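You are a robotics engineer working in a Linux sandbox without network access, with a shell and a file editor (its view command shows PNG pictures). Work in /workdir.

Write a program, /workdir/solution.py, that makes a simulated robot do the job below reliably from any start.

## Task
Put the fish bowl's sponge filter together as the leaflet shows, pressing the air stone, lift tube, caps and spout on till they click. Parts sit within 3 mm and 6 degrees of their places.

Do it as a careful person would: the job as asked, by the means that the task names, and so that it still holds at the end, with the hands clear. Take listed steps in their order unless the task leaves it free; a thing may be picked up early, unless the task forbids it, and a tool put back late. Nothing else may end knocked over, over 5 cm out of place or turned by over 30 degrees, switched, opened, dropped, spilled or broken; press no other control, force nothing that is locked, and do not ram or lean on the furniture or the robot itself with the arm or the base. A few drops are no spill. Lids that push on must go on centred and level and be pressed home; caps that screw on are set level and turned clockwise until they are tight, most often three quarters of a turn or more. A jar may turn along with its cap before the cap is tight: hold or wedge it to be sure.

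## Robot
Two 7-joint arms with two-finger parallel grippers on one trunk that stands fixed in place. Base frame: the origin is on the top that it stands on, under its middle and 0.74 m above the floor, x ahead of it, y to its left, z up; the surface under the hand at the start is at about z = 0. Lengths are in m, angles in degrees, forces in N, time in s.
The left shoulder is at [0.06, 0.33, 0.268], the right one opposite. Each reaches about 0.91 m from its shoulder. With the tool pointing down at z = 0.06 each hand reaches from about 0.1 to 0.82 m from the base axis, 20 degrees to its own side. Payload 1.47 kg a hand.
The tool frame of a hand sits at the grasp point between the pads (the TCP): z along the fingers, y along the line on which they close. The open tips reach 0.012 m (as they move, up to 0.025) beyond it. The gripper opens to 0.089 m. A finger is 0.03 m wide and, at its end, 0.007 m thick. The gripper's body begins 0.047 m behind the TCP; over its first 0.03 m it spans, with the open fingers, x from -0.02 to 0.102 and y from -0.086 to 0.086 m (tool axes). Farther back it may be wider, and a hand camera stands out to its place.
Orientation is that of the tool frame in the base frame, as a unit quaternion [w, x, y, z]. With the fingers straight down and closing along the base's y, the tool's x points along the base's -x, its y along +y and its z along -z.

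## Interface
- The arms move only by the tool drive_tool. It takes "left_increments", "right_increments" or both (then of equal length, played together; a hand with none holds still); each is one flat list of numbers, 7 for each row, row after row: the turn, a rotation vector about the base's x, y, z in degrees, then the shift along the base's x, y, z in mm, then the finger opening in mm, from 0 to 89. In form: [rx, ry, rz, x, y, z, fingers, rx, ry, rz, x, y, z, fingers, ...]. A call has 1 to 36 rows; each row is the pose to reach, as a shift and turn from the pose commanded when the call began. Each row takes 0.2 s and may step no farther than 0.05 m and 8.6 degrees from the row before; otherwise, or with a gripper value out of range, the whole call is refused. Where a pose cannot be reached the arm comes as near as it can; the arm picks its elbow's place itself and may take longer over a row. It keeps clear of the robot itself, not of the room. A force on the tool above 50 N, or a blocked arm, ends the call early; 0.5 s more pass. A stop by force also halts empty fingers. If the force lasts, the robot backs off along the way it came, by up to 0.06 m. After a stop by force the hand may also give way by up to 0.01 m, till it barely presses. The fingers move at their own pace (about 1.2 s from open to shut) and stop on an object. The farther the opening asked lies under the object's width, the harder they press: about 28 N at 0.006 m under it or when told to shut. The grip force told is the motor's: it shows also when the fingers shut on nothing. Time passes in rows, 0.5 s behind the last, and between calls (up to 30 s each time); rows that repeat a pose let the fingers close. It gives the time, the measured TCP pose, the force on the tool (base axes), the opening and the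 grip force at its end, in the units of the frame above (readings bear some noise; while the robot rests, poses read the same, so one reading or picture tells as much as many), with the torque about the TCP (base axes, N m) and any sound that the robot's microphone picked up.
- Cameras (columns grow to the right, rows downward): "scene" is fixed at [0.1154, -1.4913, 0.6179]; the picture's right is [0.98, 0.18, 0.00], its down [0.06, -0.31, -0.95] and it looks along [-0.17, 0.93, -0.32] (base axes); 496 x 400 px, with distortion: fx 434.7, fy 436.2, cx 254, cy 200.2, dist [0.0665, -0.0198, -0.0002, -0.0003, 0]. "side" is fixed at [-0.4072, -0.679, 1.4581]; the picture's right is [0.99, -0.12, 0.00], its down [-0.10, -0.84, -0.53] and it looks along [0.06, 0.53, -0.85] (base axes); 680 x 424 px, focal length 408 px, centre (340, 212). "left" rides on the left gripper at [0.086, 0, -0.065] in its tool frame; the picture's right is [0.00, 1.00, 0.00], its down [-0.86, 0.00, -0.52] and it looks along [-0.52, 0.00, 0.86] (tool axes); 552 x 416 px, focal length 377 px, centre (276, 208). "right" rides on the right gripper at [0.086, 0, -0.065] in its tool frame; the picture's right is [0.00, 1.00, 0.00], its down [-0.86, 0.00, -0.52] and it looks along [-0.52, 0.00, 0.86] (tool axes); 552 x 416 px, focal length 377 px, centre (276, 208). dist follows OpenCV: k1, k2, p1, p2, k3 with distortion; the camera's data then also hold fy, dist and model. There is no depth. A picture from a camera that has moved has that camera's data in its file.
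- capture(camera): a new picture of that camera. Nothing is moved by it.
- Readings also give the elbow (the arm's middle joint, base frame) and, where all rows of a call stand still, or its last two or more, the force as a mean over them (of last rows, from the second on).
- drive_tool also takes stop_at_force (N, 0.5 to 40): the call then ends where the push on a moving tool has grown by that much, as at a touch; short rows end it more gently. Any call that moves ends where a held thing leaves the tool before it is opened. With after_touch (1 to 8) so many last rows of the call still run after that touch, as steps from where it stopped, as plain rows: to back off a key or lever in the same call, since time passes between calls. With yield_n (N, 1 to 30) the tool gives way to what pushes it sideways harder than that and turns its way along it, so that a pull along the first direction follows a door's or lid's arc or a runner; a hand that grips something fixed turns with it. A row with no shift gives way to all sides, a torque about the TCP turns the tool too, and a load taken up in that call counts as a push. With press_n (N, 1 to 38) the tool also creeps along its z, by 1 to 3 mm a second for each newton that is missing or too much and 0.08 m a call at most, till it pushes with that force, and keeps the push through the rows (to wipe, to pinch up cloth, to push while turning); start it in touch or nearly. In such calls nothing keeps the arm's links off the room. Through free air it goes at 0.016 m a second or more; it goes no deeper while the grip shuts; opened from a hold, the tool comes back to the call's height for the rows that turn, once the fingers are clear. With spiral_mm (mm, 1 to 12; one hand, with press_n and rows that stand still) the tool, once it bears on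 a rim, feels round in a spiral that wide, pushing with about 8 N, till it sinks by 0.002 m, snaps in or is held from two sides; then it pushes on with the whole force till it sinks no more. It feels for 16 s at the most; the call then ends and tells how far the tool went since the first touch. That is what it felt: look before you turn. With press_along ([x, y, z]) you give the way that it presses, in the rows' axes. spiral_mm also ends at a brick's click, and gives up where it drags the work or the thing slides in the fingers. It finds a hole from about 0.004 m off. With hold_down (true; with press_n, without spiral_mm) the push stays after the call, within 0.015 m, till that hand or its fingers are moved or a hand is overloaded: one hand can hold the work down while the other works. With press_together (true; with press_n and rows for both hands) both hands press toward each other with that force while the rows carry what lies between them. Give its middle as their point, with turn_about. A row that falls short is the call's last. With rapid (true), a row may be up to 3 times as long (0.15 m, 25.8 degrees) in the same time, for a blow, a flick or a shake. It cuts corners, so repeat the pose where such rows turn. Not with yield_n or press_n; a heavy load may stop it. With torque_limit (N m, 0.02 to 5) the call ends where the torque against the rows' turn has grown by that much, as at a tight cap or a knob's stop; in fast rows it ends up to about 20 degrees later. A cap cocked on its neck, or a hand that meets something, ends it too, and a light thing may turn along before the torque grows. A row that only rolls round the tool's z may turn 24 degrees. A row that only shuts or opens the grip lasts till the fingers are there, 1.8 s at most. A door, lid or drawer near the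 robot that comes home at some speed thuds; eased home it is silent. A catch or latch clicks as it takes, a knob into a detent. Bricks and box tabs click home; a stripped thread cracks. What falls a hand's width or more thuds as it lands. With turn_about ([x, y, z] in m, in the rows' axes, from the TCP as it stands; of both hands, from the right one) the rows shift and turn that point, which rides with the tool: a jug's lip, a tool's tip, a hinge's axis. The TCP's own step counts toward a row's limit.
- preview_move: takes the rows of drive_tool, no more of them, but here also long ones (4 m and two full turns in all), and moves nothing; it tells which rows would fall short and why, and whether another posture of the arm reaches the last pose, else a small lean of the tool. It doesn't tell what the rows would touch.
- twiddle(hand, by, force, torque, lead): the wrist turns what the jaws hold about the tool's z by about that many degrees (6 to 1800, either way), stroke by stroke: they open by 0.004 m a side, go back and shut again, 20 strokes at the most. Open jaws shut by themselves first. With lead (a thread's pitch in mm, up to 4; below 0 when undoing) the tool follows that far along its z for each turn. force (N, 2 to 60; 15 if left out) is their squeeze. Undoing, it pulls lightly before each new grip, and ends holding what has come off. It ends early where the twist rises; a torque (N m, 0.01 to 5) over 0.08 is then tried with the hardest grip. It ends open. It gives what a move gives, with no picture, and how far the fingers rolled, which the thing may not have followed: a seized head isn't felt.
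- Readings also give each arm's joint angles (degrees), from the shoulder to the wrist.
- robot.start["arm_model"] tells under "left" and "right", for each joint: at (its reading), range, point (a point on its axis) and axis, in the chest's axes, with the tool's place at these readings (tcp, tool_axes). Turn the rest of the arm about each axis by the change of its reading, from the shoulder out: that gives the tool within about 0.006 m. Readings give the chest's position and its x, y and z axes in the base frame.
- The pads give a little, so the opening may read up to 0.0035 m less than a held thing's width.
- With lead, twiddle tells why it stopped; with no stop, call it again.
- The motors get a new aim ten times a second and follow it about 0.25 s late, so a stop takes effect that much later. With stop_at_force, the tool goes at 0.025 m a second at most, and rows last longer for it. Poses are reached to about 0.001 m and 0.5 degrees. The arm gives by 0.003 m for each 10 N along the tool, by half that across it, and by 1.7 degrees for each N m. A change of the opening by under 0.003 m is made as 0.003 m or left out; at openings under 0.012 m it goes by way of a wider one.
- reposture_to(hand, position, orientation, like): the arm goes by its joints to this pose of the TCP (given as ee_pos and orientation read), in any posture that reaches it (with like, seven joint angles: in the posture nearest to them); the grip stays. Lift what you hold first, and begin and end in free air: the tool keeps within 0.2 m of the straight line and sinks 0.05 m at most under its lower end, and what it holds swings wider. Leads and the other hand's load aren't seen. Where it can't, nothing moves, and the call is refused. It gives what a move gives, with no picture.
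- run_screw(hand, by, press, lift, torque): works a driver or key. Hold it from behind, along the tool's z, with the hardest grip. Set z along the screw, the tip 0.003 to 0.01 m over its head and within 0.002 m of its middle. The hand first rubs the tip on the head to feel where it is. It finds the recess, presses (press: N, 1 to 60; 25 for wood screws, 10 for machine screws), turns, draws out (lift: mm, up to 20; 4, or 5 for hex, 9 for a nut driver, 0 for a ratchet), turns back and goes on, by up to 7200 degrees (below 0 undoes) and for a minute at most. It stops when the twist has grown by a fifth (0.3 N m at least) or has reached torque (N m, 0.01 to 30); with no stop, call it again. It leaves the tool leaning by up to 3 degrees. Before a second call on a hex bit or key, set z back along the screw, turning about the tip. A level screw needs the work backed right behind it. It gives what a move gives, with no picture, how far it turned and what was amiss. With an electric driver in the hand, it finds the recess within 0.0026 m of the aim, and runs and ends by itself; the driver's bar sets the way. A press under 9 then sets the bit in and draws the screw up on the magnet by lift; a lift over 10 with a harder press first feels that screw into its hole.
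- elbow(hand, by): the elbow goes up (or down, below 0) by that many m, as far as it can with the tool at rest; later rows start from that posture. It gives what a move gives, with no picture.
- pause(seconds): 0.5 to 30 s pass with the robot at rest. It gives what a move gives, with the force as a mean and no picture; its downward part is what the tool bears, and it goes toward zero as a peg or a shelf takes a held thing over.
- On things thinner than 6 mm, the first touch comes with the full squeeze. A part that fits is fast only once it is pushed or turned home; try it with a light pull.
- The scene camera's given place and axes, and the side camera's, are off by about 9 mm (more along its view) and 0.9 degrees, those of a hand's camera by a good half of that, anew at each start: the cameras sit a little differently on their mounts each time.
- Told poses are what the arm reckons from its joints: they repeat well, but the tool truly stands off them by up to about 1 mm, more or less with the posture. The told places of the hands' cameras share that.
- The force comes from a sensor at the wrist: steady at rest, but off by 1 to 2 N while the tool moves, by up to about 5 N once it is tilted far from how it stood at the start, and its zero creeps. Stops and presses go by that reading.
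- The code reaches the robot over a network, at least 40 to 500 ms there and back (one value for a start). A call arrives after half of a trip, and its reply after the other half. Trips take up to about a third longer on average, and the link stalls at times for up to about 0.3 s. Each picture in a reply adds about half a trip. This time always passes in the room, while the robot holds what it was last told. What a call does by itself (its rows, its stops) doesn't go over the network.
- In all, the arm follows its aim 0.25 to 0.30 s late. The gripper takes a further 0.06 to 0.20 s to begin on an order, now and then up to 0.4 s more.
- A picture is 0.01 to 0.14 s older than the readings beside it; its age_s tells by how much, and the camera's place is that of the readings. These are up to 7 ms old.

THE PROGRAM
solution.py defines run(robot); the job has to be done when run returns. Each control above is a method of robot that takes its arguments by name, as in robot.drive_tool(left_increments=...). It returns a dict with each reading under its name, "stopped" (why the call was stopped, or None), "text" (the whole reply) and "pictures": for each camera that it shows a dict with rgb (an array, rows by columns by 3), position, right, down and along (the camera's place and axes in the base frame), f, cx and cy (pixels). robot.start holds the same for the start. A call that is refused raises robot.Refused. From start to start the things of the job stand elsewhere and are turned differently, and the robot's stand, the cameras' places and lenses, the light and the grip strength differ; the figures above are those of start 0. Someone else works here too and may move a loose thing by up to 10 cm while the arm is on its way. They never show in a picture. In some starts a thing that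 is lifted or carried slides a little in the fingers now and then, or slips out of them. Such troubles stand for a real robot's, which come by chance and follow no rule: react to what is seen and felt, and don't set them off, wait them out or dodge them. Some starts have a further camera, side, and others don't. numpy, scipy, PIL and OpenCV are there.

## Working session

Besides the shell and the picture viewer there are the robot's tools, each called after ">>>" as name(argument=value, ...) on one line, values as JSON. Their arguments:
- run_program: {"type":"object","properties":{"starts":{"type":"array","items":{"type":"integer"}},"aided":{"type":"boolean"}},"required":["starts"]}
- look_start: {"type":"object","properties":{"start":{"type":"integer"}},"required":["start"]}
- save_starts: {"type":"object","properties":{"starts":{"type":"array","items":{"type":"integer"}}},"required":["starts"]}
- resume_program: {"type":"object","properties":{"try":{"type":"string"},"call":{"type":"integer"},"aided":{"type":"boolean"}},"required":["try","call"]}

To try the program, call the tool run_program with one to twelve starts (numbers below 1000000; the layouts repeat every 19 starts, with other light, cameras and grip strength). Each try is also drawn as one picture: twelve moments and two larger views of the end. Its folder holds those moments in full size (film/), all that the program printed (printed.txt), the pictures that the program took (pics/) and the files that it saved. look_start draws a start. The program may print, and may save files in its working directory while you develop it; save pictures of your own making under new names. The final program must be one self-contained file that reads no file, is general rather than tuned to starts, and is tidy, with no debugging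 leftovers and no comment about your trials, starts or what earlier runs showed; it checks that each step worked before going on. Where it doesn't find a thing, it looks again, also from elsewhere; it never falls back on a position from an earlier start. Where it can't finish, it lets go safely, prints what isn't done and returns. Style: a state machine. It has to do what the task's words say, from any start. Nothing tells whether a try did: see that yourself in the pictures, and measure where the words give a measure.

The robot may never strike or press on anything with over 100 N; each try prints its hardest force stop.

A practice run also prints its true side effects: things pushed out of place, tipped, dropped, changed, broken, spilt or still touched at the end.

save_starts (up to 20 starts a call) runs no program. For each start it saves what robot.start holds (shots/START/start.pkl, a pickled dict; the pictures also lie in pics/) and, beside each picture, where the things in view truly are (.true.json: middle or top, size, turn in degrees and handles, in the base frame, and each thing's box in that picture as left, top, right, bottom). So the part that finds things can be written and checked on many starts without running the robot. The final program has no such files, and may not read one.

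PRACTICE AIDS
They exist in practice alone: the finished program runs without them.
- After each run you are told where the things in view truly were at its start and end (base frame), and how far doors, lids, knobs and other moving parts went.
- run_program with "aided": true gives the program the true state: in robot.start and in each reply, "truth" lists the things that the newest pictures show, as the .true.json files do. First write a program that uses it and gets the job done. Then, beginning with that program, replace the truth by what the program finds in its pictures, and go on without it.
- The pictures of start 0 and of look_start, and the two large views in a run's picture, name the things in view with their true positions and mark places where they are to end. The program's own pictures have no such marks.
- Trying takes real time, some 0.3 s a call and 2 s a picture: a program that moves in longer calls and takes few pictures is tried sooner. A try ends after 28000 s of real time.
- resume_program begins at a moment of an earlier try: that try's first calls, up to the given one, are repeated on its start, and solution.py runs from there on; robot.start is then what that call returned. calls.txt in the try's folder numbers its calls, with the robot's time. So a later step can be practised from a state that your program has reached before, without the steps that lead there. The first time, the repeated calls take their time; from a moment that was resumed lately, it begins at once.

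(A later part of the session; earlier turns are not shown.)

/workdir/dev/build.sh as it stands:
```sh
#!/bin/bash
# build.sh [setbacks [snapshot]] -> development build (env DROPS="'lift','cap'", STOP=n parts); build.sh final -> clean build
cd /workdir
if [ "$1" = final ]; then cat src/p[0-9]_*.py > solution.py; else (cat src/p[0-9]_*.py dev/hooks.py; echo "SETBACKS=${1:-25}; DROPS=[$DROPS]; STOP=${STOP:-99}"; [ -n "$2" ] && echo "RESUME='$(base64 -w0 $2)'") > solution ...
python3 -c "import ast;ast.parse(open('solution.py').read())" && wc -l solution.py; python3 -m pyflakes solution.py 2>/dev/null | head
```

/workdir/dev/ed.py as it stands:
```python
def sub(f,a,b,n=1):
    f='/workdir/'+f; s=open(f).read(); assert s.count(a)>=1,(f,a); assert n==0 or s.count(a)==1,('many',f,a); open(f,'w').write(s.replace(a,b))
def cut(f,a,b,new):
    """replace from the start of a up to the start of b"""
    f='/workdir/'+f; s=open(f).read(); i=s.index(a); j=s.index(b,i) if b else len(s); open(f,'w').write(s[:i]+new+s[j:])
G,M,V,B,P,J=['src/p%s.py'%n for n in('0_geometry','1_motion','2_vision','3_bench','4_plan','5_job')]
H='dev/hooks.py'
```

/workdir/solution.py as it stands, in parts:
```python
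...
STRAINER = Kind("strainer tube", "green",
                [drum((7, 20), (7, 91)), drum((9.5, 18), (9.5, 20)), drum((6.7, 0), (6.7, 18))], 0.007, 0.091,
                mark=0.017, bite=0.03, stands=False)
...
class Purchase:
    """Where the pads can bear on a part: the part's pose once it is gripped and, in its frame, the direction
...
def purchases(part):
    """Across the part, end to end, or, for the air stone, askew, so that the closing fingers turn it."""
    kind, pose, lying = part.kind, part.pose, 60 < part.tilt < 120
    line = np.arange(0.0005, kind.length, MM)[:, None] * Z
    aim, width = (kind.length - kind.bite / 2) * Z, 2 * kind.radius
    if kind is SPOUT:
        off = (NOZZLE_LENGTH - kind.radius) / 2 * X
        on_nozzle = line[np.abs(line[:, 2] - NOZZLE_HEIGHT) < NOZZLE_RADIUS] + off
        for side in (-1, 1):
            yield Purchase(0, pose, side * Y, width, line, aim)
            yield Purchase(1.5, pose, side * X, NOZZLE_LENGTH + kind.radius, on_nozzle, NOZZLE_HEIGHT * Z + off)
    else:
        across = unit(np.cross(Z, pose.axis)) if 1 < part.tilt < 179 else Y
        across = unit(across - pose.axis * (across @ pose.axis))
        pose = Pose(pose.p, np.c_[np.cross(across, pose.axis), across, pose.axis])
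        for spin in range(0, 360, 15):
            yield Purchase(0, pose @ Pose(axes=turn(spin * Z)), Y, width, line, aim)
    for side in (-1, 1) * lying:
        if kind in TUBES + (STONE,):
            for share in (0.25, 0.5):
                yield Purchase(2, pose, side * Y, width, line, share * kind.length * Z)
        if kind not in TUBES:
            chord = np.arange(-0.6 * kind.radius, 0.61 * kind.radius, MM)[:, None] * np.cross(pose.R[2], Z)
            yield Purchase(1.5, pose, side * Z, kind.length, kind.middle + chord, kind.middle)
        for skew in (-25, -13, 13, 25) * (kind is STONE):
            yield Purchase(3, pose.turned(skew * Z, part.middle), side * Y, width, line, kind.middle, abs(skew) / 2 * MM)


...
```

```bash
cd /workdir && sed -n 1,404p src/p0_geometry.py
```

```text
"""Puts the fish bowl's sponge filter together, as a state machine.

The hand cameras find the parts by colour and measure them by their outlines. Each part is
gripped, stood up or laid anew where its lie needs that, led onto its seat by feel, pressed till
it clicks and then checked in a picture. Lengths are in metres and angles in degrees; the sizes
of shapes are written in millimetres.
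"""
import itertools
from dataclasses import dataclass, field, replace
from enum import Enum, auto
from functools import cached_property, lru_cache

import cv2
import numpy as np
from scipy.spatial import ConvexHull
from scipy.spatial.transform import Rotation

MM = 0.001
X, Y, Z = np.eye(3)
TOOL_DOWN = np.diag([-1.0, 1.0, -1.0])


class Trouble(Exception):
    """A step did not go as planned."""


class NoWay(Trouble):
    """An arm can't get to a pose; it has touched nothing."""


# ---------------------------------------------------------------- geometry

def norm(v):
    return float(np.linalg.norm(v))


def unit(v):
    return np.asarray(v, float) / max(norm(v), 1e-12)


def level(v):
    return np.array([v[0], v[1], 0.0])


def heading(v):
    return float(np.degrees(np.arctan2(v[1], v[0])))


def toward(degrees):
    return np.array([np.cos(np.radians(degrees)), np.sin(np.radians(degrees)), 0.0])


def wrap(degrees):
    return (degrees + 180) % 360 - 180


def angle(a, b):
    return float(np.degrees(np.arccos(np.clip(unit(a) @ unit(b), -1, 1))))


def turn(vector):
    """The rotation matrix of a rotation vector."""
    return cv2.Rodrigues(np.radians(np.asarray(vector, float)))[0]


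def turn_vector(matrix):
    return Rotation.from_matrix(matrix).as_rotvec(degrees=True)


def swing(a, b):
    """The rotation vector of the shortest turn from direction a to direction b."""
    return unit(np.cross(a, b)) * angle(a, b)


class Pose:
    def __init__(self, position=(0, 0, 0), axes=np.eye(3)):
        self.p = np.array(position, float)
        self.R = np.array(axes, float)

    def __matmul__(self, other):
        if isinstance(other, Pose):
            return Pose(self.R @ other.p + self.p, self.R @ other.R)
        return np.asarray(other) @ self.R.T + self.p

    @property
    def axis(self):
        return self.R[:, 2]

    def inverse(self):
        return Pose(-self.R.T @ self.p, self.R.T)

    def shifted(self, shift):
        return Pose(self.p + shift, self.R)

    def turned(self, vector, about):
        matrix = turn(vector)
        return Pose(about + matrix @ (self.p - about), matrix @ self.R)

    def is_near(self, other, distance, degrees):
        return norm(self.p - other.p) < distance and norm(turn_vector(self.R @ other.R.T)) < degrees

    def blend(self, other, share):
        vector = turn_vector(other.R @ self.R.T)
        return Pose(self.p + share * (other.p - self.p), turn(share * vector) @ self.R)


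class Solid:
    """A convex body, kept as its corners and as the planes of its faces."""

    def __init__(self, corners):
        self.corners = np.asarray(corners, float)
        self.planes = np.unique(ConvexHull(self.corners).equations.round(6), axis=0)
        self.middle = self.corners.mean(0)
        self.radius = np.linalg.norm(self.corners - self.middle, axis=1).max()

    def crossing(self, origins, directions):
        """Where lines enter and leave the body, as multiples of their directions."""
        room = -(origins @ self.planes[:, :3].T + self.planes[:, 3])
        speed = directions @ self.planes[:, :3].T
        speed = np.where(np.abs(speed) < 1e-9, 1e-9, speed)
        steps = room / speed
        return (np.where(speed < 0, steps, -np.inf).max(-1),
                np.where(speed > 0, steps, np.inf).min(-1))

    def skin(self, spacing):
        """Points all over the body's surface."""
        low, high = self.corners.min(0), self.corners.max(0)
        ticks = [np.linspace(a + 1e-5, b - 1e-5, int((b - a) / spacing) + 2) for a, b in zip(low, high)]
        points = []
        for k, direction in enumerate(np.eye(3)):
            grid = np.array(list(itertools.product(*ticks[:k], [0.0], *ticks[k + 1:])))
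            enter, leave = self.crossing(grid, direction)
            hit = enter < leave
            points += [grid[hit] + steps[hit, None] * direction for steps in (enter, leave)]
        return np.vstack(points)


def circle(radius, height, count=32):
    angles = np.arange(count) * 2 * np.pi / count
    return np.c_[radius * np.cos(angles), radius * np.sin(angles), np.full(count, float(height))] * MM


def drum(*rings, frame=Pose()):
    """A round body from its rings (radius, height)."""
    return Solid(frame @ np.vstack([circle(1.003 * r, z) for r, z in rings]))


def block(xs, ys, zs):
    return Solid(np.array(list(itertools.product(xs, ys, zs))) * MM)


def prism(outline, axis, ends):
    """A flat outline, drawn out along an axis."""
    return Solid(np.array([np.insert(corner, axis, end) for corner in outline for end in ends]) * MM)


def sideways(height):
    """The frame of a pipe that points along x at this height."""
    return Pose([0, 0, height * MM], turn(90 * Y))


# ---------------------------------------------------------------- the kit

@dataclass(eq=False)
class Kind:
    """A sort of thing. Its z runs up its axis, from the end that is lowest once it is fitted.

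    Rims are edges on its end faces, the socket is the radius of the hole in its lower end, the
    mark is the height of the plain green band that tells a tube's lower end, and the bite is how
    far down from its upper end the fingers take it.
    """
    name: str
    colour: str
    solids: list
    radius: float = 0.0
    length: float = 0.0
    rims: list = field(default_factory=list)
    socket: float = 0.0
    mark: float = 0.0
    bite: float = 0.0
    squeeze: float = 0.007
    stands: bool = True
    clicks: bool = False

    def __post_init__(self):
        self.corners = np.vstack([solid.corners for solid in self.solids])
        self.middle = self.length / 2 * Z

    def pinched(self, width, closing):
        """The shape between fingers that close along one of its axes; sponges give."""
        if self not in SPONGES:
            return self
        scale = np.where(np.abs(closing) > 0.7, np.minimum(1, (width + MM) / np.ptp(self.corners, axis=0)), 1)
        shift = self.middle * (1 - scale)
        return replace(self, solids=[Solid(solid.corners * scale + shift) for solid in self.solids],
                       rims=[rim * scale + shift for rim in self.rims])


@dataclass(eq=False)
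class Thing:
    kind: Kind
    pose: Pose

    @property
    def middle(self):
        return self.pose @ self.kind.middle

    @property
    def corners(self):
        return self.pose @ self.kind.corners

    @property
    def tilt(self):
        return angle(self.pose.axis, Z)

    def flipped(self):
        """The same thing, end for end."""
        return Thing(self.kind, self.pose.turned(180 * self.pose.R[:, 0], self.middle))


def sponge(name, colour):
    return Kind(name, colour, [drum((21, 0), (22.5, 1.5), (22.5, 29.5), (21, 31))], 0.0225, 0.031,
                rims=[circle(7.3, 31), circle(7.3, 0)], bite=0.014, squeeze=0.012)


BOARD_TOP = 0.009
HOLE_Y = 0.034
NOZZLE_LENGTH, NOZZLE_HEIGHT, NOZZLE_RADIUS = 0.030, 0.018, 0.0065
SPOUT_ROLL = 77.5
FOOT = Kind("foot", "dark",
            [block((-32, 32), (-57, 57), (0, 24)), drum((5.9, 24), (5.9, 31.5)),
             drum((2, 31.5), (2, 38)), drum((2.2, 32), (2.2, 44), frame=sideways(12))],
            0.032, 0.024,
            rims=[circle(7.1, 24) + side * HOLE_Y * Y for side in (-1, 1)]
            + [np.array(list(itertools.product((-32, 32), (-57, 57), [24]))) * MM])
STONE = Kind("air stone", "pale", [drum((5, 0), (5, 21.5), (4, 22.5))], 0.005, 0.0225,
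             socket=0.0022, bite=0.013, stands=False, clicks=True)
LIFT = Kind("lift tube", "clear", [drum((9.2, 10), (9.2, 98)), drum((9.8, 0), (9.8, 10))], 0.0092, 0.098,
            mark=0.002, bite=0.03, stands=False, clicks=True)
STRAINER = Kind("strainer tube", "green",
                [drum((7, 20), (7, 91)), drum((9.5, 18), (9.5, 20)), drum((6.7, 0), (6.7, 18))], 0.007, 0.091,
                mark=0.017, bite=0.03, stands=False)
COARSE = sponge("coarse sponge", "dark")
FINE = sponge("fine sponge", "blue")
CAP = Kind("cap", "dark", [drum((13.4, 0), (13.4, 11.3), (11.7, 13))], 0.0134, 0.013,
           rims=[circle(13.4, 11.3), circle(7.1, 0)], socket=0.007, bite=0.0115, clicks=True)
SPOUT = Kind("spout", "green",
             [drum((12.8, 0), (12.8, 26.2), (11, 28)), drum((6.5, 11), (6.5, 30), frame=sideways(18))],
             0.0128, 0.028, rims=[circle(9.2, 0)], socket=0.009, bite=0.022, clicks=True)
TUBES = (LIFT, STRAINER)
SPONGES = (COARSE, FINE)

BOARD = Kind("board", "board", [block((-110, 110), (-260, 260), (0, 9))])
RACK = Kind("rack", "board", [block((-52, 52), (-17, 17), (0, 18))])
PEG = Kind("peg", "board", [drum((7, 0), (7, 15))])
MAT = Kind("mat", "mat", [block((-110, 110), (0, 500), (0, 9))])
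LEAFLET_BASE = 0.007
LEAFLET_SIDE = [(0, 0), (0, 8), (148, 265), (193, 265), (193, 0)]
LEAFLET = Kind("leaflet", "paper", [prism(LEAFLET_SIDE, 1, (-210, 210))])
OTHER_LEAFLET = Kind("other leaflet", "paper", [prism(LEAFLET_SIDE, 1, (0, 600))])
OTHER_KIT = Kind("other kit", "mat", [prism([(20, 0), (20, 46), (130, 46), (130, 0)], 0, (-110, 110)),
                                      prism([(130, 0), (130, 60), (200, 220), (500, 220), (500, 0)], 0, (-120, 120))])
MAST = Kind("mast", "dark", [drum((68, 0), (68, 1000))])
ARM_BASE = Kind("arm base", "paper", [drum((70, 0), (70, 1000))])


@dataclass(eq=False)
class Seat:
    """A part's place, with the heights over the foot's underside where it ends and where it goes on."""
    kind: Kind
    side: int
    height: float
    entry: float
    goes_on: Kind
    part: Thing = None

    @property
    def depth(self):
        return self.entry - self.height

    @property
    def hover(self):
        """The height over its place at which the part leaves the seat in view."""
        return self.depth + 2 * self.kind.radius + 0.006

    def pose(self, foot):
        """The part's x, which is the spout's nozzle, points away from the foot's air inlet."""
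        return foot.pose @ Pose([0, self.side * HOLE_Y, self.height], turn(180 * Z))


def leaflet_steps():
    pairs = [(STRAINER, 0.006, 0.024, FOOT), (COARSE, 0.026, 0.097, STRAINER),
             (FINE, 0.057, 0.097, STRAINER), (CAP, 0.089, 0.097, STRAINER)]
    return ([Seat(STONE, 0, 0.032, 0.038, FOOT), Seat(LIFT, 0, 0.024, 0.0545, FOOT)]
            + [Seat(kind, side, *rest) for kind, *rest in pairs for side in (1, -1)]
            + [Seat(SPOUT, 0, 0.114, 0.122, LIFT)])


# ---------------------------------------------------------------- the gripper's shape

def tip_reach(width):
    """How far the finger tips stand out beyond the TCP at this opening."""
    return float(np.sqrt(0.055 ** 2 - (width / 2 - 0.008935) ** 2) - 0.030039)


@lru_cache(maxsize=None)
def finger_solids(width_mm):
    """Each finger's pad, plate and backing."""
    tip, half = tip_reach(width_mm * MM) / MM, width_mm / 2
    layers = [([(15, -42), (15, -3.7), (12.5, -1.2)], 0, 2), ([(14, -42), (14, -0.8)], 2, 8),
              ([(7, -44), (7, -12.5)], 2, 14.6)]
    return [prism([(front * x, tip + z) for x, z in outline for front in (-1, 1)], 1,
                  (side * (half + inner), side * (half + outer)))
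            for outline, inner, outer in layers for side in (-1, 1)]


@lru_cache(maxsize=None)
def link_solids(width_mm):
    tip, half = tip_reach(width_mm * MM) / MM, width_mm / 2
    outline = [(0, -42), (16, -42), (46, -70), (46, -88), (0, -88)]
    return [prism([(side * (half + y), tip + z) for y, z in outline], 0, (-15, 15)) for side in (-1, 1)]


@lru_cache(maxsize=None)
def body_skin():
    body = [block((-24, 24), (-55, 55), (-75, -42)), block((-39, 39), (-55, 55), (-150, -70)),
            block((30, 112), (-17, 17), (-100, -56)), block((-66, -39), (-17, 17), (-112, -69)),
            drum((50, -290), (50, -150))]
    return np.vstack([solid.skin(0.012) for solid in body])


@lru_cache(maxsize=None)
def finger_skin(width_mm):
    """Points all over the fingers, in the tool's frame."""
    return np.vstack([solid.skin(0.007) for solid in finger_solids(width_mm)])


@lru_cache(maxsize=None)
def tip_skin(width_mm):
    """A few points that outline the finger tips."""
    tip = tip_reach(width_mm * MM) / MM
    section = [(x, y, -0.8) for x in (-14, -7, 0, 7, 14) for y in (0, 4, 8)]
    section += [(x, y, -12.5) for x, y in ((-15, 0), (-14, 8), (-7, 14.6), (7, 14.6), (14, 8), (15, 0))]
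    return np.array([(x, side * (width_mm / 2 + y), tip + z) for x, y, z in section for side in (-1, 1)]) * MM


@lru_cache(maxsize=None)
def bulk_skin(width_mm):
    """Points all over the rest of the hand."""
    return np.vstack([solid.skin(0.01) for solid in link_solids(width_mm)] + [body_skin()])


@lru_cache(maxsize=None)
def kind_skin(kind):
    return np.vstack([solid.skin(0.005) for solid in kind.solids])


class Relief:
    """A map of how high things stand on the table."""
    CELL = 0.002
    CORNER = np.array([-0.2, -0.9])
    SHAPE = (550, 900)

    def __init__(self, things, ground=None):
        self.heights = np.zeros(self.SHAPE, np.float32) if ground is None else ground.copy()
        self.charts = {}
        for thing in things:
            for solid in thing.kind.solids:
                self.add(solid, thing.pose)

    @classmethod
    def cells(cls, points):
        index = np.rint((points[..., :2] - cls.CORNER) / cls.CELL).astype(int)
        return np.clip(index[..., 0], 0, cls.SHAPE[0] - 1), np.clip(index[..., 1], 0, cls.SHAPE[1] - 1)

    @classmethod
    def places(cls, rows, columns):
        return np.stack([cls.CORNER[0] + rows * cls.CELL, cls.CORNER[1] + columns * cls.CELL,
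                         np.zeros(np.shape(rows))], -1)

    def add(self, solid, pose):
        rows, columns = self.cells(pose @ solid.corners)
        window = np.s_[rows.min():rows.max() + 1, columns.min():columns.max() + 1]
        back = pose.inverse()
        enter, leave = solid.crossing(back @ self.places(*np.mgrid[window]), back.R @ Z)
        self.heights[window] = np.maximum(self.heights[window], np.where(enter < leave, leave, 0))

    def grown(self, margin):
        """The greatest height within a margin round each cell."""
        size = 2 * int(round(margin / self.CELL)) + 1
        if size not in self.charts:
            disc = cv2.getStructuringElement(cv2.MORPH_ELLIPSE, (size, size))
            self.charts[size] = cv2.dilate(self.heights, disc)
        return self.charts[size]

    def gaps(self, points, margins):
        """How far a set of points, or each of several, stays above all that is within each margin."""
        cells = self.cells(points)
        return [(points[..., 2] - self.grown(margin)[cells]).min(-1) for margin in margins]

    def gap(self, points, margin=0.0):
        return float(self.gaps(points, [margin])[0])
```

```bash
cd /workdir && ls runs | tail -5; ls runs/036* | head -20; cat dev/brief.py | head -30
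```

```text
036_start85
036_start86
036_start87
036_start88
036_start89
runs/036_start82:
calls.txt
film
film.png
last.pkl
log.txt
ov
pics
printed.txt
solution.py
states
views.pk

runs/036_start83:
calls.txt
film
film.png
last.pkl
log.txt
ov
# brief.py RUN from_call to_call : the log without the moves
import sys,re
on=False
for l in open(f'/workdir/runs/{sys.argv[1]}/log.txt'):
    m=re.match(r'[A-Z_]+  \[t \d+ call (\d+)',l)
    if m: on=int(sys.argv[2])<=int(m[1])<=int(sys.argv[3])
    if on and not re.match(r'\s+(#|reposture|overlap|preview)',l) and not ('nofit' in sys.argv and l.startswith('    fit')): print(l.rstrip().replace(', ',',').replace('    ',' ')[:170])
```

```bash
cd /workdir && cat runs/036_start89/printed.txt | cut -c1-150 | head -40; grep -n "19 mm" runs/036_start89/log.txt | head -12; cat runs/036_start87/printed.txt | cut -c1-150 | head -30
```

```text
pick: the hand was stopped as it rose
recover: the air stone is no longer between the fingers
air stone fitted
pick: the hand was stopped as it rose
recover: the lift tube is no longer between the fingers
lift tube fitted
pick: the hand was stopped as it rose
recover: the strainer tube is no longer between the fingers
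pick: the grip on the strainer tube is 19 mm wide
pick: the grip on the strainer tube is 19 mm wide
strainer tube fitted
pick: the grip on the strainer tube is 19 mm wide
pick: the grip on the strainer tube is 19 mm wide
pick: the grip on the strainer tube is 19 mm wide
pick: the grip on the strainer tube is 19 mm wide
clear_away: the fingers can't get at the strainer tube
pick: the grip on the strainer tube is 19 mm wide
pick: the grip on the strainer tube is 19 mm wide
pick: the grip on the strainer tube is 19 mm wide
strainer tube fitted
pick: the hand was stopped as it rose
recover: the coarse sponge is no longer between the fingers
coarse sponge fitted
coarse sponge fitted
pick: the hand was stopped as it rose
align: the fine sponge is no longer between the fingers
check: the fine sponge is not in its place
fine sponge fitted
fine sponge fitted
pick: the hand was stopped as it rose
recover: the cap is no longer between the fingers
cap fitted
cap fitted
spout fitted
the filter is put together
277:  TROUBLE the grip on the strainer tube is 19 mm wide
339:  TROUBLE the grip on the strainer tube is 19 mm wide
433:  TROUBLE the grip on the strainer tube is 19 mm wide
455:  TROUBLE the grip on the strainer tube is 19 mm wide
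477:  TROUBLE the grip on the strainer tube is 19 mm wide
499:  TROUBLE the grip on the strainer tube is 19 mm wide
554:  TROUBLE the grip on the strainer tube is 19 mm wide
577:  TROUBLE the grip on the strainer tube is 19 mm wide
599:  TROUBLE the grip on the strainer tube is 19 mm wide
set_down: the left arm was stopped on its way
recover: the air stone is no longer between the fingers
thread: the air stone does not go on
thread: the air stone does not go on
align: the right arm was stopped on its way
recover: the air stone is no longer between the fingers
air stone fitted
pick: the hand was stopped as it rose
recover: the lift tube is no longer between the fingers
lift tube fitted
pick: the hand was stopped as it rose
recover: the strainer tube is no longer between the fingers
strainer tube fitted
strainer tube fitted
coarse sponge fitted
pick: the hand was stopped as it rose
recover: the coarse sponge is no longer between the fingers
coarse sponge fitted
pick: the hand was stopped as it rose
align: the fine sponge is no longer between the fingers
check: the fine sponge is not in its place
fine sponge fitted
fine sponge fitted
align: the right arm was stopped on its way
recover: the cap is no longer between the fingers
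cap fitted
cap fitted
align: the left arm was stopped on its way
recover: the spout is no longer between the fingers
spout fitted
```

```bash
cd /workdir && sed -n '255,279p;410,456p;530,556p' runs/036_start89/log.txt | grep -v '^    #' | cut -c1-210
```

```text
      overlap strainer tube 0.02
    fit strainer tube 1 v [43, 44, 45] sup 0.95 d [-8.2, -0.4, -7.0] r [-3.1, -10.9, -10.2]
      overlap strainer tube 0.01
    fit strainer tube 1 v [43, 44, 45] sup 1.00 d [-0.8, -0.3, 0.2] r [1.4, -1.6, 0.6]
      overlap strainer tube 0.02
    fit strainer tube 1 v [43, 44, 45] sup 0.56 d [-0.3, 0.4, -0.0] r [5.5, 4.9, 6.2]
      overlap strainer tube 0.00
    loose [('coarse', [0.27, 0.31]), ('coarse', [0.34, 0.37]), ('fine s', [0.37, -0.19]), ('fine s', [0.28, -0.14]), ('spout', [0.22, 0.05]), ('cap', [0.21, 0.21]), ('cap', [0.24, 0.11]), ('strain', [0.34, 0.23
CHOOSE  [t 417 call 233 pic 46 right] strainer tube
INSPECT  [t 417 call 233 pic 46 right] strainer tube
    locate strainer tube [335.3, 228.3, 64.6] tilt 43 worth 0.61
    fit strainer tube 1 v [46, 47] sup 0.65 d [-0.4, 0.3, 0.2] r [0.1, -0.1, -0.3]
    fit board 1 v [46, 47] sup 0.82 d [-0.4, -0.8, -0.0] r [-0.0, -0.0, -0.1]
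    truth [([368.0, 230.0, 55.0], 4, -90.0), ([330.0, 229.0, 59.0], 40, -92.0)]
PLAN  [t 430 call 239 pic 48 right] strainer tube
    plan right rest[0.32, -0.05]90 cost 7.3 g0.0 w14+14 lean 18/30 yaw 174/-60 fall 4 held [26.4, 0.0, 1.9] cpu 3.8
PICK  [t 430 call 239 pic 48 right] strainer tube
    fit strainer tube 1 v [48] sup 0.58 d [0.1, 0.0, 0.0] r [-0.0, -0.0, 2.9]
      overlap strainer tube 0.82
      #244 n18 d[0.5, 0.3, -59.8] {'stop_at_force': 3.0} p [309.9, 229.7, 58.9] F [0.0, -0.1, 0.3] w28.6 g0.1   
      #248 n3 d[0.0, 0.0, 0.0]  p [308.7, 229.1, 58.6] F [0.0, 0.0, 0.1] w18.7 g27.9   
      #250 n3 d[0.0, 0.0, 0.0]  p [308.7, 229.0, 58.6] F [-0.2, -0.1, 0.0] w27.5 g0.0   
  TROUBLE the grip on the strainer tube is 19 mm wide
RECOVER  [t 455 call 251 pic 49 right] strainer tube
SURVEY  [t 455 call 251 pic 49 right] strainer tube
      #313 n9 d[0.0, 0.0, -8.8] {'stop_at_force': 6} p [330.6, 161.3, 112.6] F [0.0, -0.2, 0.1] w13.9 g28.6 tip [330.5, 159.0, 27.0]  
PRESS  [t 560 call 313 pic 62 right] strainer tube
      #314 n10 d[0.0, 0.0, -15.4] {'stop_at_force': 5} p [330.4, 161.4, 100.2] F [-0.1, -0.2, 0.5] w13.9 g28.0 tip [330.3, 159.1, 14.6]  stopped in row 10 (right hand): FORCE tool got
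      #315 n3 d[0.0, 0.0, 0.0]  p [330.4, 161.4, 100.2] F [0.0, 0.0, -0.1] w22.8 g0.1 tip [330.3, 159.1, 14.6]  
      #316 n10 d[-0.0, 0.0, 60.0]  p [330.1, 161.2, 160.7] F [0.1, -0.2, 0.0] w22.8 g0.0   
CHECK  [t 566 call 316 pic 62 right] strainer tube
    fit foot 3 v [62] sup 0.88 d [-0.2, 0.0, -0.3] r [-0.0, 0.0, 0.1]
    fit strainer tube 1 v [62] sup 0.89 d [0.2, 0.1, -0.4] r [-0.4, 0.2, -0.0]
      overlap strainer tube 0.82
    truth [([330.0, 160.0, 61.0], 0, 168.0), ([339.0, 201.0, 29.0], 107, 77.0)]
CHOOSE  [t 566 call 317 pic 63 right] strainer tube
INSPECT  [t 566 call 317 pic 63 right] strainer tube
    locate strainer tube [339.1, 201.1, 28.4] tilt 107 worth 0.71
    fit board 1 v [63, 64] sup 0.95 d [-0.2, -0.0, -0.0] r [-0.0, -0.0, -0.1]
    truth [([330.0, 160.0, 61.0], 0, 168.0), ([339.0, 201.0, 29.0], 107, 77.0)]
PLAN  [t 574 call 323 pic 65 right] strainer tube
    plan right rest[0.36, -0.13]90 cost 9.5 g0.7 w14+14 lean 8/25 yaw 155/-60 fall 2 held [24.6, -0.0, 29.7] cpu 3.7
PICK  [t 574 call 323 pic 65 right] strainer tube
    fit strainer tube 1 v [65] sup 0.92 d [-0.2, 0.4, -0.4] r [0.0, 0.0, 0.2]
      overlap strainer tube 0.89
      #330 n26 d[0.1, 0.2, -64.4] {'stop_at_force': 3.0} p [313.9, 213.9, 53.3] F [0.1, -0.4, 0.7] w27.5 g0.2   stopped in row 26 (right hand): FORCE tool got
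      #332 n3 d[0.0, 0.0, 0.0]  p [312.9, 213.4, 54.2] F [0.2, -0.1, -0.2] w18.7 g27.7   
      #334 n3 d[0.0, 0.0, 0.0]  p [313.0, 213.4, 54.2] F [0.2, -0.2, -0.2] w28.6 g0.1   
  TROUBLE the grip on the strainer tube is 19 mm wide
RECOVER  [t 599 call 335 pic 66 right] strainer tube
SURVEY  [t 599 call 335 pic 66 right] strainer tube
SORT_OUT  [t 609 call 344 pic 69 right] strainer tube
    fit foot 4 v [66, 67, 68] sup 0.94 d [-0.1, 1.2, -0.1] r [0.0, 0.0, -0.2]
    fit strainer tube 1 v [66, 67, 68] sup 0.46 d [-1.4, -0.9, 0.7] r [-1.5, -2.9, 8.8]
      overlap strainer tube 0.29
    loose [('coarse', [0.27, 0.31]), ('coarse', [0.34, 0.37]), ('fine s', [0.37, -0.19]), ('fine s', [0.28, -0.14]), ('strain', [0.34, 0.2]), ('spout', [0.22, 0.05]), ('cap', [0.22, 0.21]), ('cap', [0.24, 0.11]
CHOOSE  [t 609 call 344 pic 69 right] strainer tube
INSPECT  [t 609 call 344 pic 69 right] strainer tube
    locate strainer tube [340.0, 200.6, 28.8] tilt 72 worth 0.71
    fit strainer tube 1 v [69, 70] sup 0.90 d [-0.4, 0.1, -0.1] r [0.2, 0.1, 0.1]
    fit board 1 v [69, 70] sup 0.72 d [-1.4, -0.9, 0.0] r [0.0, -0.0, -0.1]
    truth [([330.0, 160.0, 61.0], 0, 168.0), ([340.0, 201.0, 29.0], 107, 76.0)]
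PLAN  [t 621 call 350 pic 71 right] strainer tube
    plan right rest[0.36, -0.13]90 cost 9.8 g0.5 w14+14 lean 12/30 yaw -25/120 fall 4 held [-21.7, -0.0, 30.0] cpu 3.7
PICK  [t 621 call 350 pic 71 right] strainer tube
    fit strainer tube 1 v [71] sup 0.89 d [-0.2, 0.4, -0.1] r [-0.0, -0.0, 0.4]
      overlap strainer tube 0.92
      #357 n26 d[0.6, -0.3, -64.1] {'stop_at_force': 3.0} p [314.8, 213.3, 54.5] F [0.0, -0.3, 0.9] w27.9 g0.1   stopped in row 25 (right hand): FORCE tool got
      #361 n3 d[0.0, 0.0, 0.0]  p [315.0, 212.5, 55.1] F [1.4, 1.0, 0.2] w18.7 g27.4   
      #363 n3 d[0.0, 0.0, 0.0]  p [314.9, 212.4, 55.0] F [0.0, 0.0, -0.2] w27.5 g0.1   
  TROUBLE the grip on the strainer tube is 19 mm wide
RECOVER  [t 647 call 364 pic 72 right] strainer tube
CLEAR_AWAY  [t 842 call 471 pic 93 right] strainer tube
  TROUBLE the fingers can't get at the strainer tube
RECOVER  [t 842 call 471 pic 93 right] strainer tube
SURVEY  [t 842 call 471 pic 93 right] strainer tube
      reposture
SORT_OUT  [t 860 call 483 pic 96 right] strainer tube
    fit foot 4 v [93, 94, 95] sup 0.93 d [-0.1, 0.0, 0.3] r [0.0, 0.0, 0.1]
    fit strainer tube 1 v [93, 94, 95] sup 0.46 d [-0.7, 0.5, -1.6] r [-1.2, -2.1, 5.4]
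      overlap strainer tube 0.31
    loose [('coarse', [0.27, 0.31]), ('coarse', [0.34, 0.37]), ('fine s', [0.37, -0.19]), ('fine s', [0.28, -0.14]), ('strain', [0.34, 0.2]), ('spout', [0.22, 0.05]), ('cap', [0.22, 0.21]), ('cap', [0.24, 0.11]
CHOOSE  [t 860 call 483 pic 96 right] strainer tube
INSPECT  [t 860 call 483 pic 96 right] strainer tube
    locate strainer tube [338.3, 200.5, 28.4] tilt 72 worth 0.72
    fit strainer tube 1 v [96, 97] sup 0.91 d [-0.3, 0.1, -0.1] r [-0.0, 0.3, 0.1]
    fit board 1 v [96, 97] sup 0.96 d [-0.9, 0.0, -0.0] r [-0.0, -0.0, -0.1]
    truth [([330.0, 160.0, 61.0], 0, 168.0), ([338.0, 201.0, 29.0], 107, 73.0)]
PLAN  [t 872 call 489 pic 98 right] strainer tube
    plan right rest[0.32, -0.05]90 cost 9.9 g1.5 w14+14 lean 2/20 yaw -24/-60 fall 0 held [-23.4, -0.0, 27.8] cpu 3.3
PICK  [t 872 call 489 pic 98 right] strainer tube
    fit strainer tube 1 v [98] sup 0.90 d [0.2, 0.4, -0.1] r [0.0, 0.0, 0.4]
      overlap strainer tube 0.91
      #493 n18 d[-0.1, -0.3, -59.5] {'stop_at_force': 3.0} p [316.1, 210.0, 57.5] F [0.2, -0.3, -0.3] w27.5 g0.0   
      #497 n3 d[0.0, 0.0, 0.0]  p [316.1, 210.2, 56.3] F [-0.1, -0.3, -0.2] w18.7 g27.8   
      #499 n3 d[0.0, 0.0, 0.0]  p [316.1, 210.2, 56.3] F [0.0, -0.2, -0.1] w27.5 g0.0   
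  TROUBLE the grip on the strainer tube is 19 mm wide
RECOVER  [t 894 call 500 pic 99 right] strainer tube
SURVEY  [t 894 call 500 pic 99 right] strainer tube
```

```bash
cd /workdir && python3 - <<'E'
exec(open('dev/ed.py').read())
sub(P,"""            for share in (0.25, 0.5):
                yield Purchase(2, pose, side * Y, width, line, share * kind.length * Z)""",
"""            for share in (0.5, 0.6) if kind is STRAINER else (0.25, 0.5):
                yield Purchase(2, pose, side * Y, width, line, share * kind.length * Z)""")
E
dev/build.sh final; grep -n -i -E "truth|aided|debug|trial|practice|start [0-9]|earlier|open\(|pickle|imwrite|TODO" solution.py; awk 'length>120' solution.py | wc -l; cat src/p1_motion.py
```

```text
2499 solution.py
7
# ---------------------------------------------------------------- the arms

class Chain:
    """An arm's joints, to tell which poses it takes with its elbow up."""

    def __init__(self, model, chest):
        self.at = np.array(model["at"], float)
        self.limits = np.array(model["range"], float)
        self.points = chest @ np.array(model["point"], float)
        self.axes = np.array([chest.R @ unit(axis) for axis in model["axis"]])
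        self.tool = chest @ Pose(model["tcp"], np.array(model["tool_axes"], float).T)
        self.shoulder = self.points[0]

    def forward(self, joints):
        """The tool's pose, with a point on each joint's axis and that axis."""
        matrix, shift, points, axes = np.eye(3), np.zeros(3), [], []
        for point, axis, change in zip(self.points, self.axes, joints - self.at):
            points.append(matrix @ point + shift)
            axes.append(matrix @ axis)
            matrix = matrix @ turn(axis * change)
            shift = points[-1] - matrix @ point
        return Pose(shift, matrix) @ self.tool, np.array(points), np.array(axes)

    def solve(self, goal):
        """Joint angles for the pose, well inside their ranges, or None."""
        wrist = goal.p - 0.25 * goal.axis - self.shoulder
        joints = np.array([heading(wrist) * np.sign(self.axes[0, 2]), 0, 0, 110, 0, 70, 0.0])
        pose, _, axes = self.forward(joints)
        aligned = turn(swing(pose.axis, goal.axis)) @ pose.R
        joints[6] = turn_vector(goal.R @ aligned.T) @ goal.axis * np.sign(axes[6] @ pose.axis)
        free = [0, 1, 3, 4, 5, 6]
        for _ in range(25):
            pose, points, axes = self.forward(joints)
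            error = np.r_[goal.p - pose.p, 0.3 * np.radians(turn_vector(goal.R @ pose.R.T))]
            if norm(error) < 0.001:
                joints[6] = wrap(joints[6])
                inside = (joints > self.limits[:, 0] + 5) & (joints < self.limits[:, 1] - 5)
                return joints if inside.all() and 25 < joints[3] < 168 else None
            slopes = np.c_[np.cross(axes, pose.p - points), 0.3 * axes][free].T
            step = np.degrees(np.linalg.solve(slopes.T @ slopes + 1e-4 * np.eye(6), slopes.T @ error))
            joints[free] += step * min(1, 25 / np.abs(step).max())
        return None

    def strain(self, joints):
        """How awkward a posture is: stretched, folded, or with the wrist straight or twisted."""
        return (max(0, 60 - joints[3]) / 12 + max(0, joints[3] - 160) / 10 + max(0, 30 - joints[5]) / 8
                + max(0, joints[5] - 125) / 15 + max(0, abs(joints[4]) - 60) / 25
                + max(0, abs(joints[6]) - 135) / 20)

    def forearm_gap(self, joints, relief):
        points = self.forward(joints)[1]
        line = points[5] + np.linspace(0, 0.5, 4)[:, None] * (points[3] - points[5])
        return relief.gap(line, 0.05) - 0.075


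class Rig:
    """The robot with its newest readings and the sounds that it has heard."""

    def __init__(self, robot):
        self.robot = robot
        self.readings = dict(robot.start)
        self.sounds = []

    def call(self, control, **arguments):
        try:
            reply = getattr(self.robot, control)(**arguments)
        except self.robot.Refused as refusal:
            raise Trouble(f"{control} was refused: {refusal}") from refusal
        if control != "preview_move":
            self.readings.update(reply)
        if reply.get("heard"):
            self.sounds.append(str(reply["heard"]))
        return reply

    def clicks(self):
        return sum("snap" in sound or "click" in sound for sound in self.sounds)


def lean_and_yaw(axes):
    """Splits a tool's orientation into a lean from straight down and a turn about the vertical."""
    lean = swing(-Z, axes[:, 2])
    return lean, heading((turn(-lean) @ axes @ TOOL_DOWN)[:, 0])


def tool_axes(yaw, lean=(0, 0, 0)):
    return turn(lean) @ turn(yaw * Z) @ TOOL_DOWN


def spaced(path, step, degrees=7.5, ease=True):
    """Rows along a path of poses that keep to a step and, if eased, start and end slowly."""
    lengths = [max(norm(b.p - a.p) / step, norm(turn_vector(b.R @ a.R.T)) / degrees, 1e-9)
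               for a, b in zip(path, path[1:])]
    marks = np.r_[0, np.cumsum(lengths)]
    count = int(np.ceil(marks[-1] - 1e-6))
    speeds = np.r_[0.3, 0.7, np.ones(max(0, count - 2)), 0.7, 0.3] if ease else np.ones(count)
    rows = []
    for mark in np.cumsum(speeds) / speeds.sum() * marks[-1]:
        k = min(np.searchsorted(marks, mark, "right"), len(lengths)) - 1
        rows.append(path[k].blend(path[k + 1], min(1.0, (mark - marks[k]) / lengths[k])))
    return rows


class Hand:
    """One arm with its gripper and its camera."""
    OPEN = 0.088
    MARGINS = (0.014, 0.006)
    CEILING = 0.42
    LIGHT_TOUCH = 3.0

    def __init__(self, rig, name):
        start = rig.robot.start
        self.rig, self.name = rig, name
        self.chain = Chain(start["arm_model"][name],
                           Pose(start["chest position"], np.array(start["chest axes"], float).T))
        self.side = float(np.sign(self.chain.shoulder[1]))
        self.told_mount = self.pose.inverse() @ camera_pose(start["pictures"][name])
        self.mount = self.told_mount
        self.calibrated = False
        self.tint = None
        self.opening = self.OPEN
        self.load = None
        self.trail, self.barred = [], []

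    def reading(self, key):
        return self.rig.readings[f"{self.name}_{key}"]

    @property
    def pose(self):
        w, x, y, z = self.reading("orientation")
        return Pose(self.reading("ee_pos"), Rotation.from_quat([x, y, z, w]).as_matrix())

    @property
    def joints(self):
        return np.array(self.reading("joint angles"), float)

    @property
    def width(self):
        return float(self.reading("gripper_width"))

    @property
    def force(self):
        return np.array(self.reading("force"), float)

    @property
    def is_propped(self):
        """Whether something between the fingers pushes back."""
        return self.width > self.opening + 0.0025 or self.reading("grasp_force") > 1.0

    def skin(self, opening=None):
        """Points all over the hand and what it holds, in the tool's frame."""
        width = round((self.width if opening is None else opening) / MM)
        load = [self.load.pose @ kind_skin(self.load.kind)] if self.load else []
        return np.vstack([finger_skin(width), bulk_skin(width)] + load)

    def increments(self, rows, origin):
        """Rows in the robot's form; their turns run on past half a circle."""
        values, last = [], np.zeros(3)
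        for row in rows:
            vector = turn_vector(row.R @ origin.R.T)
            last = min(vector, vector - 360 * unit(vector), key=lambda v: norm(v - last))
            values += [*last, *(row.p - origin.p) / MM, self.opening / MM]
        return {f"{self.name}_increments": [float(value) for value in values]}

    def drive(self, rows, **options):
        """Plays poses, reckoned from the measured one. Tells whether all of them were reached."""
        origin = self.pose
        while rows:
            batch = list(itertools.takewhile(lambda row: norm(turn_vector(row.R @ origin.R.T)) < 150, rows[:36]))
            reply = self.rig.call("drive_tool", **self.increments(batch, origin), **options)
            if reply["stopped"] or "out of reach" in reply["text"]:
                return False
            origin, rows = batch[-1], rows[len(batch):]
        return True

    def preview(self, rows):
        """What the robot foresees for the rows."""
        picks = np.unique(np.linspace(0, len(rows) - 1, 36).round().astype(int))
        try:
            return self.rig.call("preview_move", **self.increments([rows[k] for k in picks], self.pose))["text"]
        except Trouble:
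            return "they fall short"

    def can_follow(self, rows):
        return "fall short" not in self.preview(rows)

    def move(self, goal, step=0.02, **options):
        """A straight move."""
        guarded = "stop_at_force" in options
        return self.drive(spaced([self.pose, goal], step, ease=not guarded), **options)

    def settle(self, goal, point=(0, 0, 0.02), tolerance=(0.0005, 0.0005, 0.0007)):
        """Takes out what is left between the measured pose and the goal, at a point in the tool's frame."""
        for _ in range(3):
            pose = self.pose
            miss, askew = goal @ point - pose @ point, norm(turn_vector(goal.R @ pose.R.T)) > 1.0
            if norm(miss / tolerance) < 1 and not askew:
                return
            end = goal if askew else pose.shifted(miss)
            self.drive(spaced([pose, end], 0.005, ease=False) + [end])

    def feel(self, goal, slow_end, force=LIGHT_TOUCH):
        """Goes straight to a pose, slowly over the last stretch. Tells whether it got there untouched.

        A light touch before that stretch may be the sensor's noise, so it has to be felt twice.
        """
        for _ in range(2):
            start = self.pose
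            brake = start.blend(goal, max(0.0, 1 - slow_end / max(norm(goal.p - start.p), 1e-6)))
            rows = spaced([start, brake], 0.004, 2, ease=False) + spaced([brake, goal], 0.001, 1, ease=False)
            if self.drive(rows, stop_at_force=force):
                return True
            if force > self.LIGHT_TOUCH or norm(goal.p - self.pose.p) < slow_end + 0.003:
                break
        return False

    def sink(self, way, slow_end, force):
        return self.feel(self.pose.shifted(-way * Z), slow_end, force)

    def spiral(self, force):
        """Feels round on a rim till what the hand holds sinks in."""
        self.drive([self.pose] * 2, press_n=force, spiral_mm=4, press_along=[0, 0, -1])

    def press(self, way, most, unloaded):
        """Pushes down in small steps till a click, keeping the push straight although the arm gives."""
        line, clicks = self.pose, self.rig.clicks()
        outward = unit(level(line.p - self.chain.shoulder))
        for _ in range(30):
            pose, force = self.pose, self.force - unloaded
            if self.rig.clicks() > clicks or force[2] > most or pose.p[2] < line.p[2] - way:
                return
            aside = 0.5 * level(line.p - pose.p) + 0.00015 * level(force) - 0.0006 * outward * (force[2] > 2)
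            if not self.drive([Pose(pose.p + aside - 0.0015 * Z, line.R)] * 2):
                return

    def relax(self, unloaded):
        """Gives way till nothing pushes on the tool."""
        for _ in range(6):
            force = self.force - unloaded
            if norm(force) < 2.0:
                return
            outward = unit(level(self.pose.p - self.chain.shoulder))
            self.drive([self.pose.shifted(0.00015 * force + force[2] * (0.00025 * Z + 0.00018 * outward))] * 2)

    def fingers(self, opening):
        self.opening = float(np.clip(opening, 0, self.OPEN))
        self.drive([self.pose] * 3)

    def grip(self, opening):
        """Closes the fingers and waits till they are still; a sponge swings between them at first."""
        self.fingers(opening)
        for _ in range(4):
            width = self.width
            self.rig.call("pause", seconds=1.0)
            if abs(self.width - width) < 0.0006:
                return

    def between(self, a, b, share):
        """A point on the way from a to b: straight, or round the arm's own base if that is near."""
        base = level(self.chain.shoulder)
        point = a + share * (b - a)
        least = min(0.36, (1 - share) * norm(level(a) - base) + share * norm(level(b) - base))
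        return point + unit(level(point) - base) * max(0, least - norm(level(point) - base))

    def routes(self, goal, joints):
        """Paths to a pose, the wrist turning the way that it has room for."""
        start = self.pose
        (lean0, yaw0), (lean1, yaw1) = lean_and_yaw(start.R), lean_and_yaw(goal.R)
        bearing = heading(goal.p - self.chain.shoulder) - heading(start.p - self.chain.shoulder)
        roll = (joints[6] - self.joints[6]) * self.side + wrap(bearing)
        sweep = roll + wrap(yaw1 - yaw0 - roll)
        middle = (start.p + goal.p) / 2
        open_air = np.array([0.3, np.clip(middle[1] * self.side, -0.1, 0.1) * self.side, middle[2]])
        for stops in ([(start.p, 0), (goal.p, 1)],
                      [(start.p, 0), (open_air, 0.5), (goal.p, 1)],
                      [(start.p, 0), (open_air, 0), (open_air, 1), (goal.p, 1)]):
            path = []
            for (a, share_a), (b, share_b) in zip(stops, stops[1:]):
                count = 2 + int(max(norm(b - a) / 0.01, abs(sweep * (share_b - share_a)) / 5,
                                    norm(lean1 - lean0) / 3))
                for k in np.linspace(0, 1, count):
                    share = share_a + k * (share_b - share_a)
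                    path.append(Pose(self.between(a, b, k),
                                     tool_axes(yaw0 + share * sweep, lean0 + share * (lean1 - lean0))))
            yield path

    def raised(self, path, relief):
        """The path, lifted over all that stands under it; None where it can't be."""
        skin = np.vstack([self.skin(), self.skin(self.opening)[::3]])
        ceiling = max(self.CEILING, path[0].p[2], path[-1].p[2]) + 0.001
        options = np.array([pose.p[2] + np.maximum(0, self.MARGINS[0] - np.array(relief.gaps(pose @ skin, self.MARGINS)))
                            for pose in path])
        needed = np.where(options < ceiling, options, -1).max(1)
        if needed.min() < 0:
            return None
        needed = cv2.dilate(needed[:, None], np.ones((5, 1)))[:, 0]
        heights = np.minimum(np.maximum.accumulate(needed), np.maximum.accumulate(needed[::-1])[::-1])
        return [path[0]] + [pose.shifted((z - pose.p[2]) * Z) for pose, z in zip(path, heights)] + [path[-1]]

    def travel(self, goal, relief):
        """Goes to a pose in free air, over the top of all that is in the way."""
        joints = self.chain.solve(goal)
        if joints is not None:
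            if self.load is None and self.contorted():
                self.unwind(goal, relief)
            for remedy in (self.retrace, self.unwind, None):
                if any(self.follow(route, relief) for route in self.routes(goal, joints)):
                    return
                if remedy is None or "no clear posture" in self.preview([goal]):
                    break
                remedy(goal, relief)
        self.barred.append(goal)
        raise NoWay(f"the {self.name} arm finds no way there")

    def follow(self, path, relief):
        """Drives along a path, lifted as far as it has to be, if the arm can do that."""
        path = self.raised(path, relief)
        if path is None:
            return False
        rows = spaced(path, 0.04 if self.load is None else 0.025)
        if not self.can_follow(rows):
            return False
        if not self.drive(rows + rows[-1:]):
            raise Trouble(f"the {self.name} arm was stopped on its way")
        self.trail = rows[::-1][:14]
        return True

    def retrace(self, goal, relief):
        """Backs out of a tight place along the way that led there."""
        if self.trail and norm(self.trail[0].p - self.pose.p) < 0.05:
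            rows = spaced([self.pose] + self.trail, 0.02)
            if all(relief.gap(row @ self.skin(), 0.004) > 0.004 for row in rows[3:]) and self.can_follow(rows):
                self.drive(rows)
        self.trail = []

    def contorted(self):
        """Whether the elbow has drifted far aside, or a joint close to its end."""
        joints, upright = self.joints, self.chain.solve(self.pose)
        if upright is None or np.abs(joints[[0, 2, 4]]).max() > 140:
            return upright is not None
        return norm(self.chain.forward(joints)[1][3] - self.chain.forward(upright)[1][3]) > 0.17

    def unwind(self, goal, relief):
        """Rises into the open and takes a fresh posture there, turned like the goal."""
        start = self.pose
        spot = np.array([0.3, 0.08 * self.side, 0.33])
        for axes, height in itertools.product((start.R, tool_axes(lean_and_yaw(start.R)[1])), (0.33, start.p[2])):
            turned = [start.blend(Pose(level(spot) + height * Z, axes), k) for k in np.linspace(0, 1, 30)]
            path = [Pose(self.between(start.p, turned[-1].p, k / 29), pose.R) for k, pose in enumerate(turned)]
            if self.follow(path + [Pose(spot, axes)], relief):
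                break
        if self.pose.p[2] < 0.28:
            raise Trouble(f"the {self.name} arm can't get into the open")
        for yaw in (lean_and_yaw(goal.R)[1], 90 * self.side):
            fresh = Pose(spot, tool_axes(yaw))
            joints = self.chain.solve(fresh)
            if joints is not None:
                x, y, z, w = Rotation.from_matrix(fresh.R).as_quat()
                self.rig.call("reposture_to", hand=self.name, position=spot.tolist(),
                              orientation=[float(v) for v in (w, x, y, z)], like=joints.tolist())
                return

    @property
    def parking(self):
        return Pose(level(self.chain.shoulder) + [0.08, 0.46 * self.side, 0.34], tool_axes(-120 * self.side))

    def view_pose(self, target, distance, bearing, slant):
        """The tool's pose that has the camera look at a target from a bearing, slanted from above."""
        along = -(np.sin(np.radians(slant)) * toward(bearing) + np.cos(np.radians(slant)) * Z)
        right = toward(bearing - 90)
        camera = Pose(target - distance * along, np.c_[right, np.cross(along, right), along])
        return camera @ self.mount.inverse()

    def look(self):
        return View(self.rig.call("capture", camera=self.name)["pictures"][self.name], self)
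```

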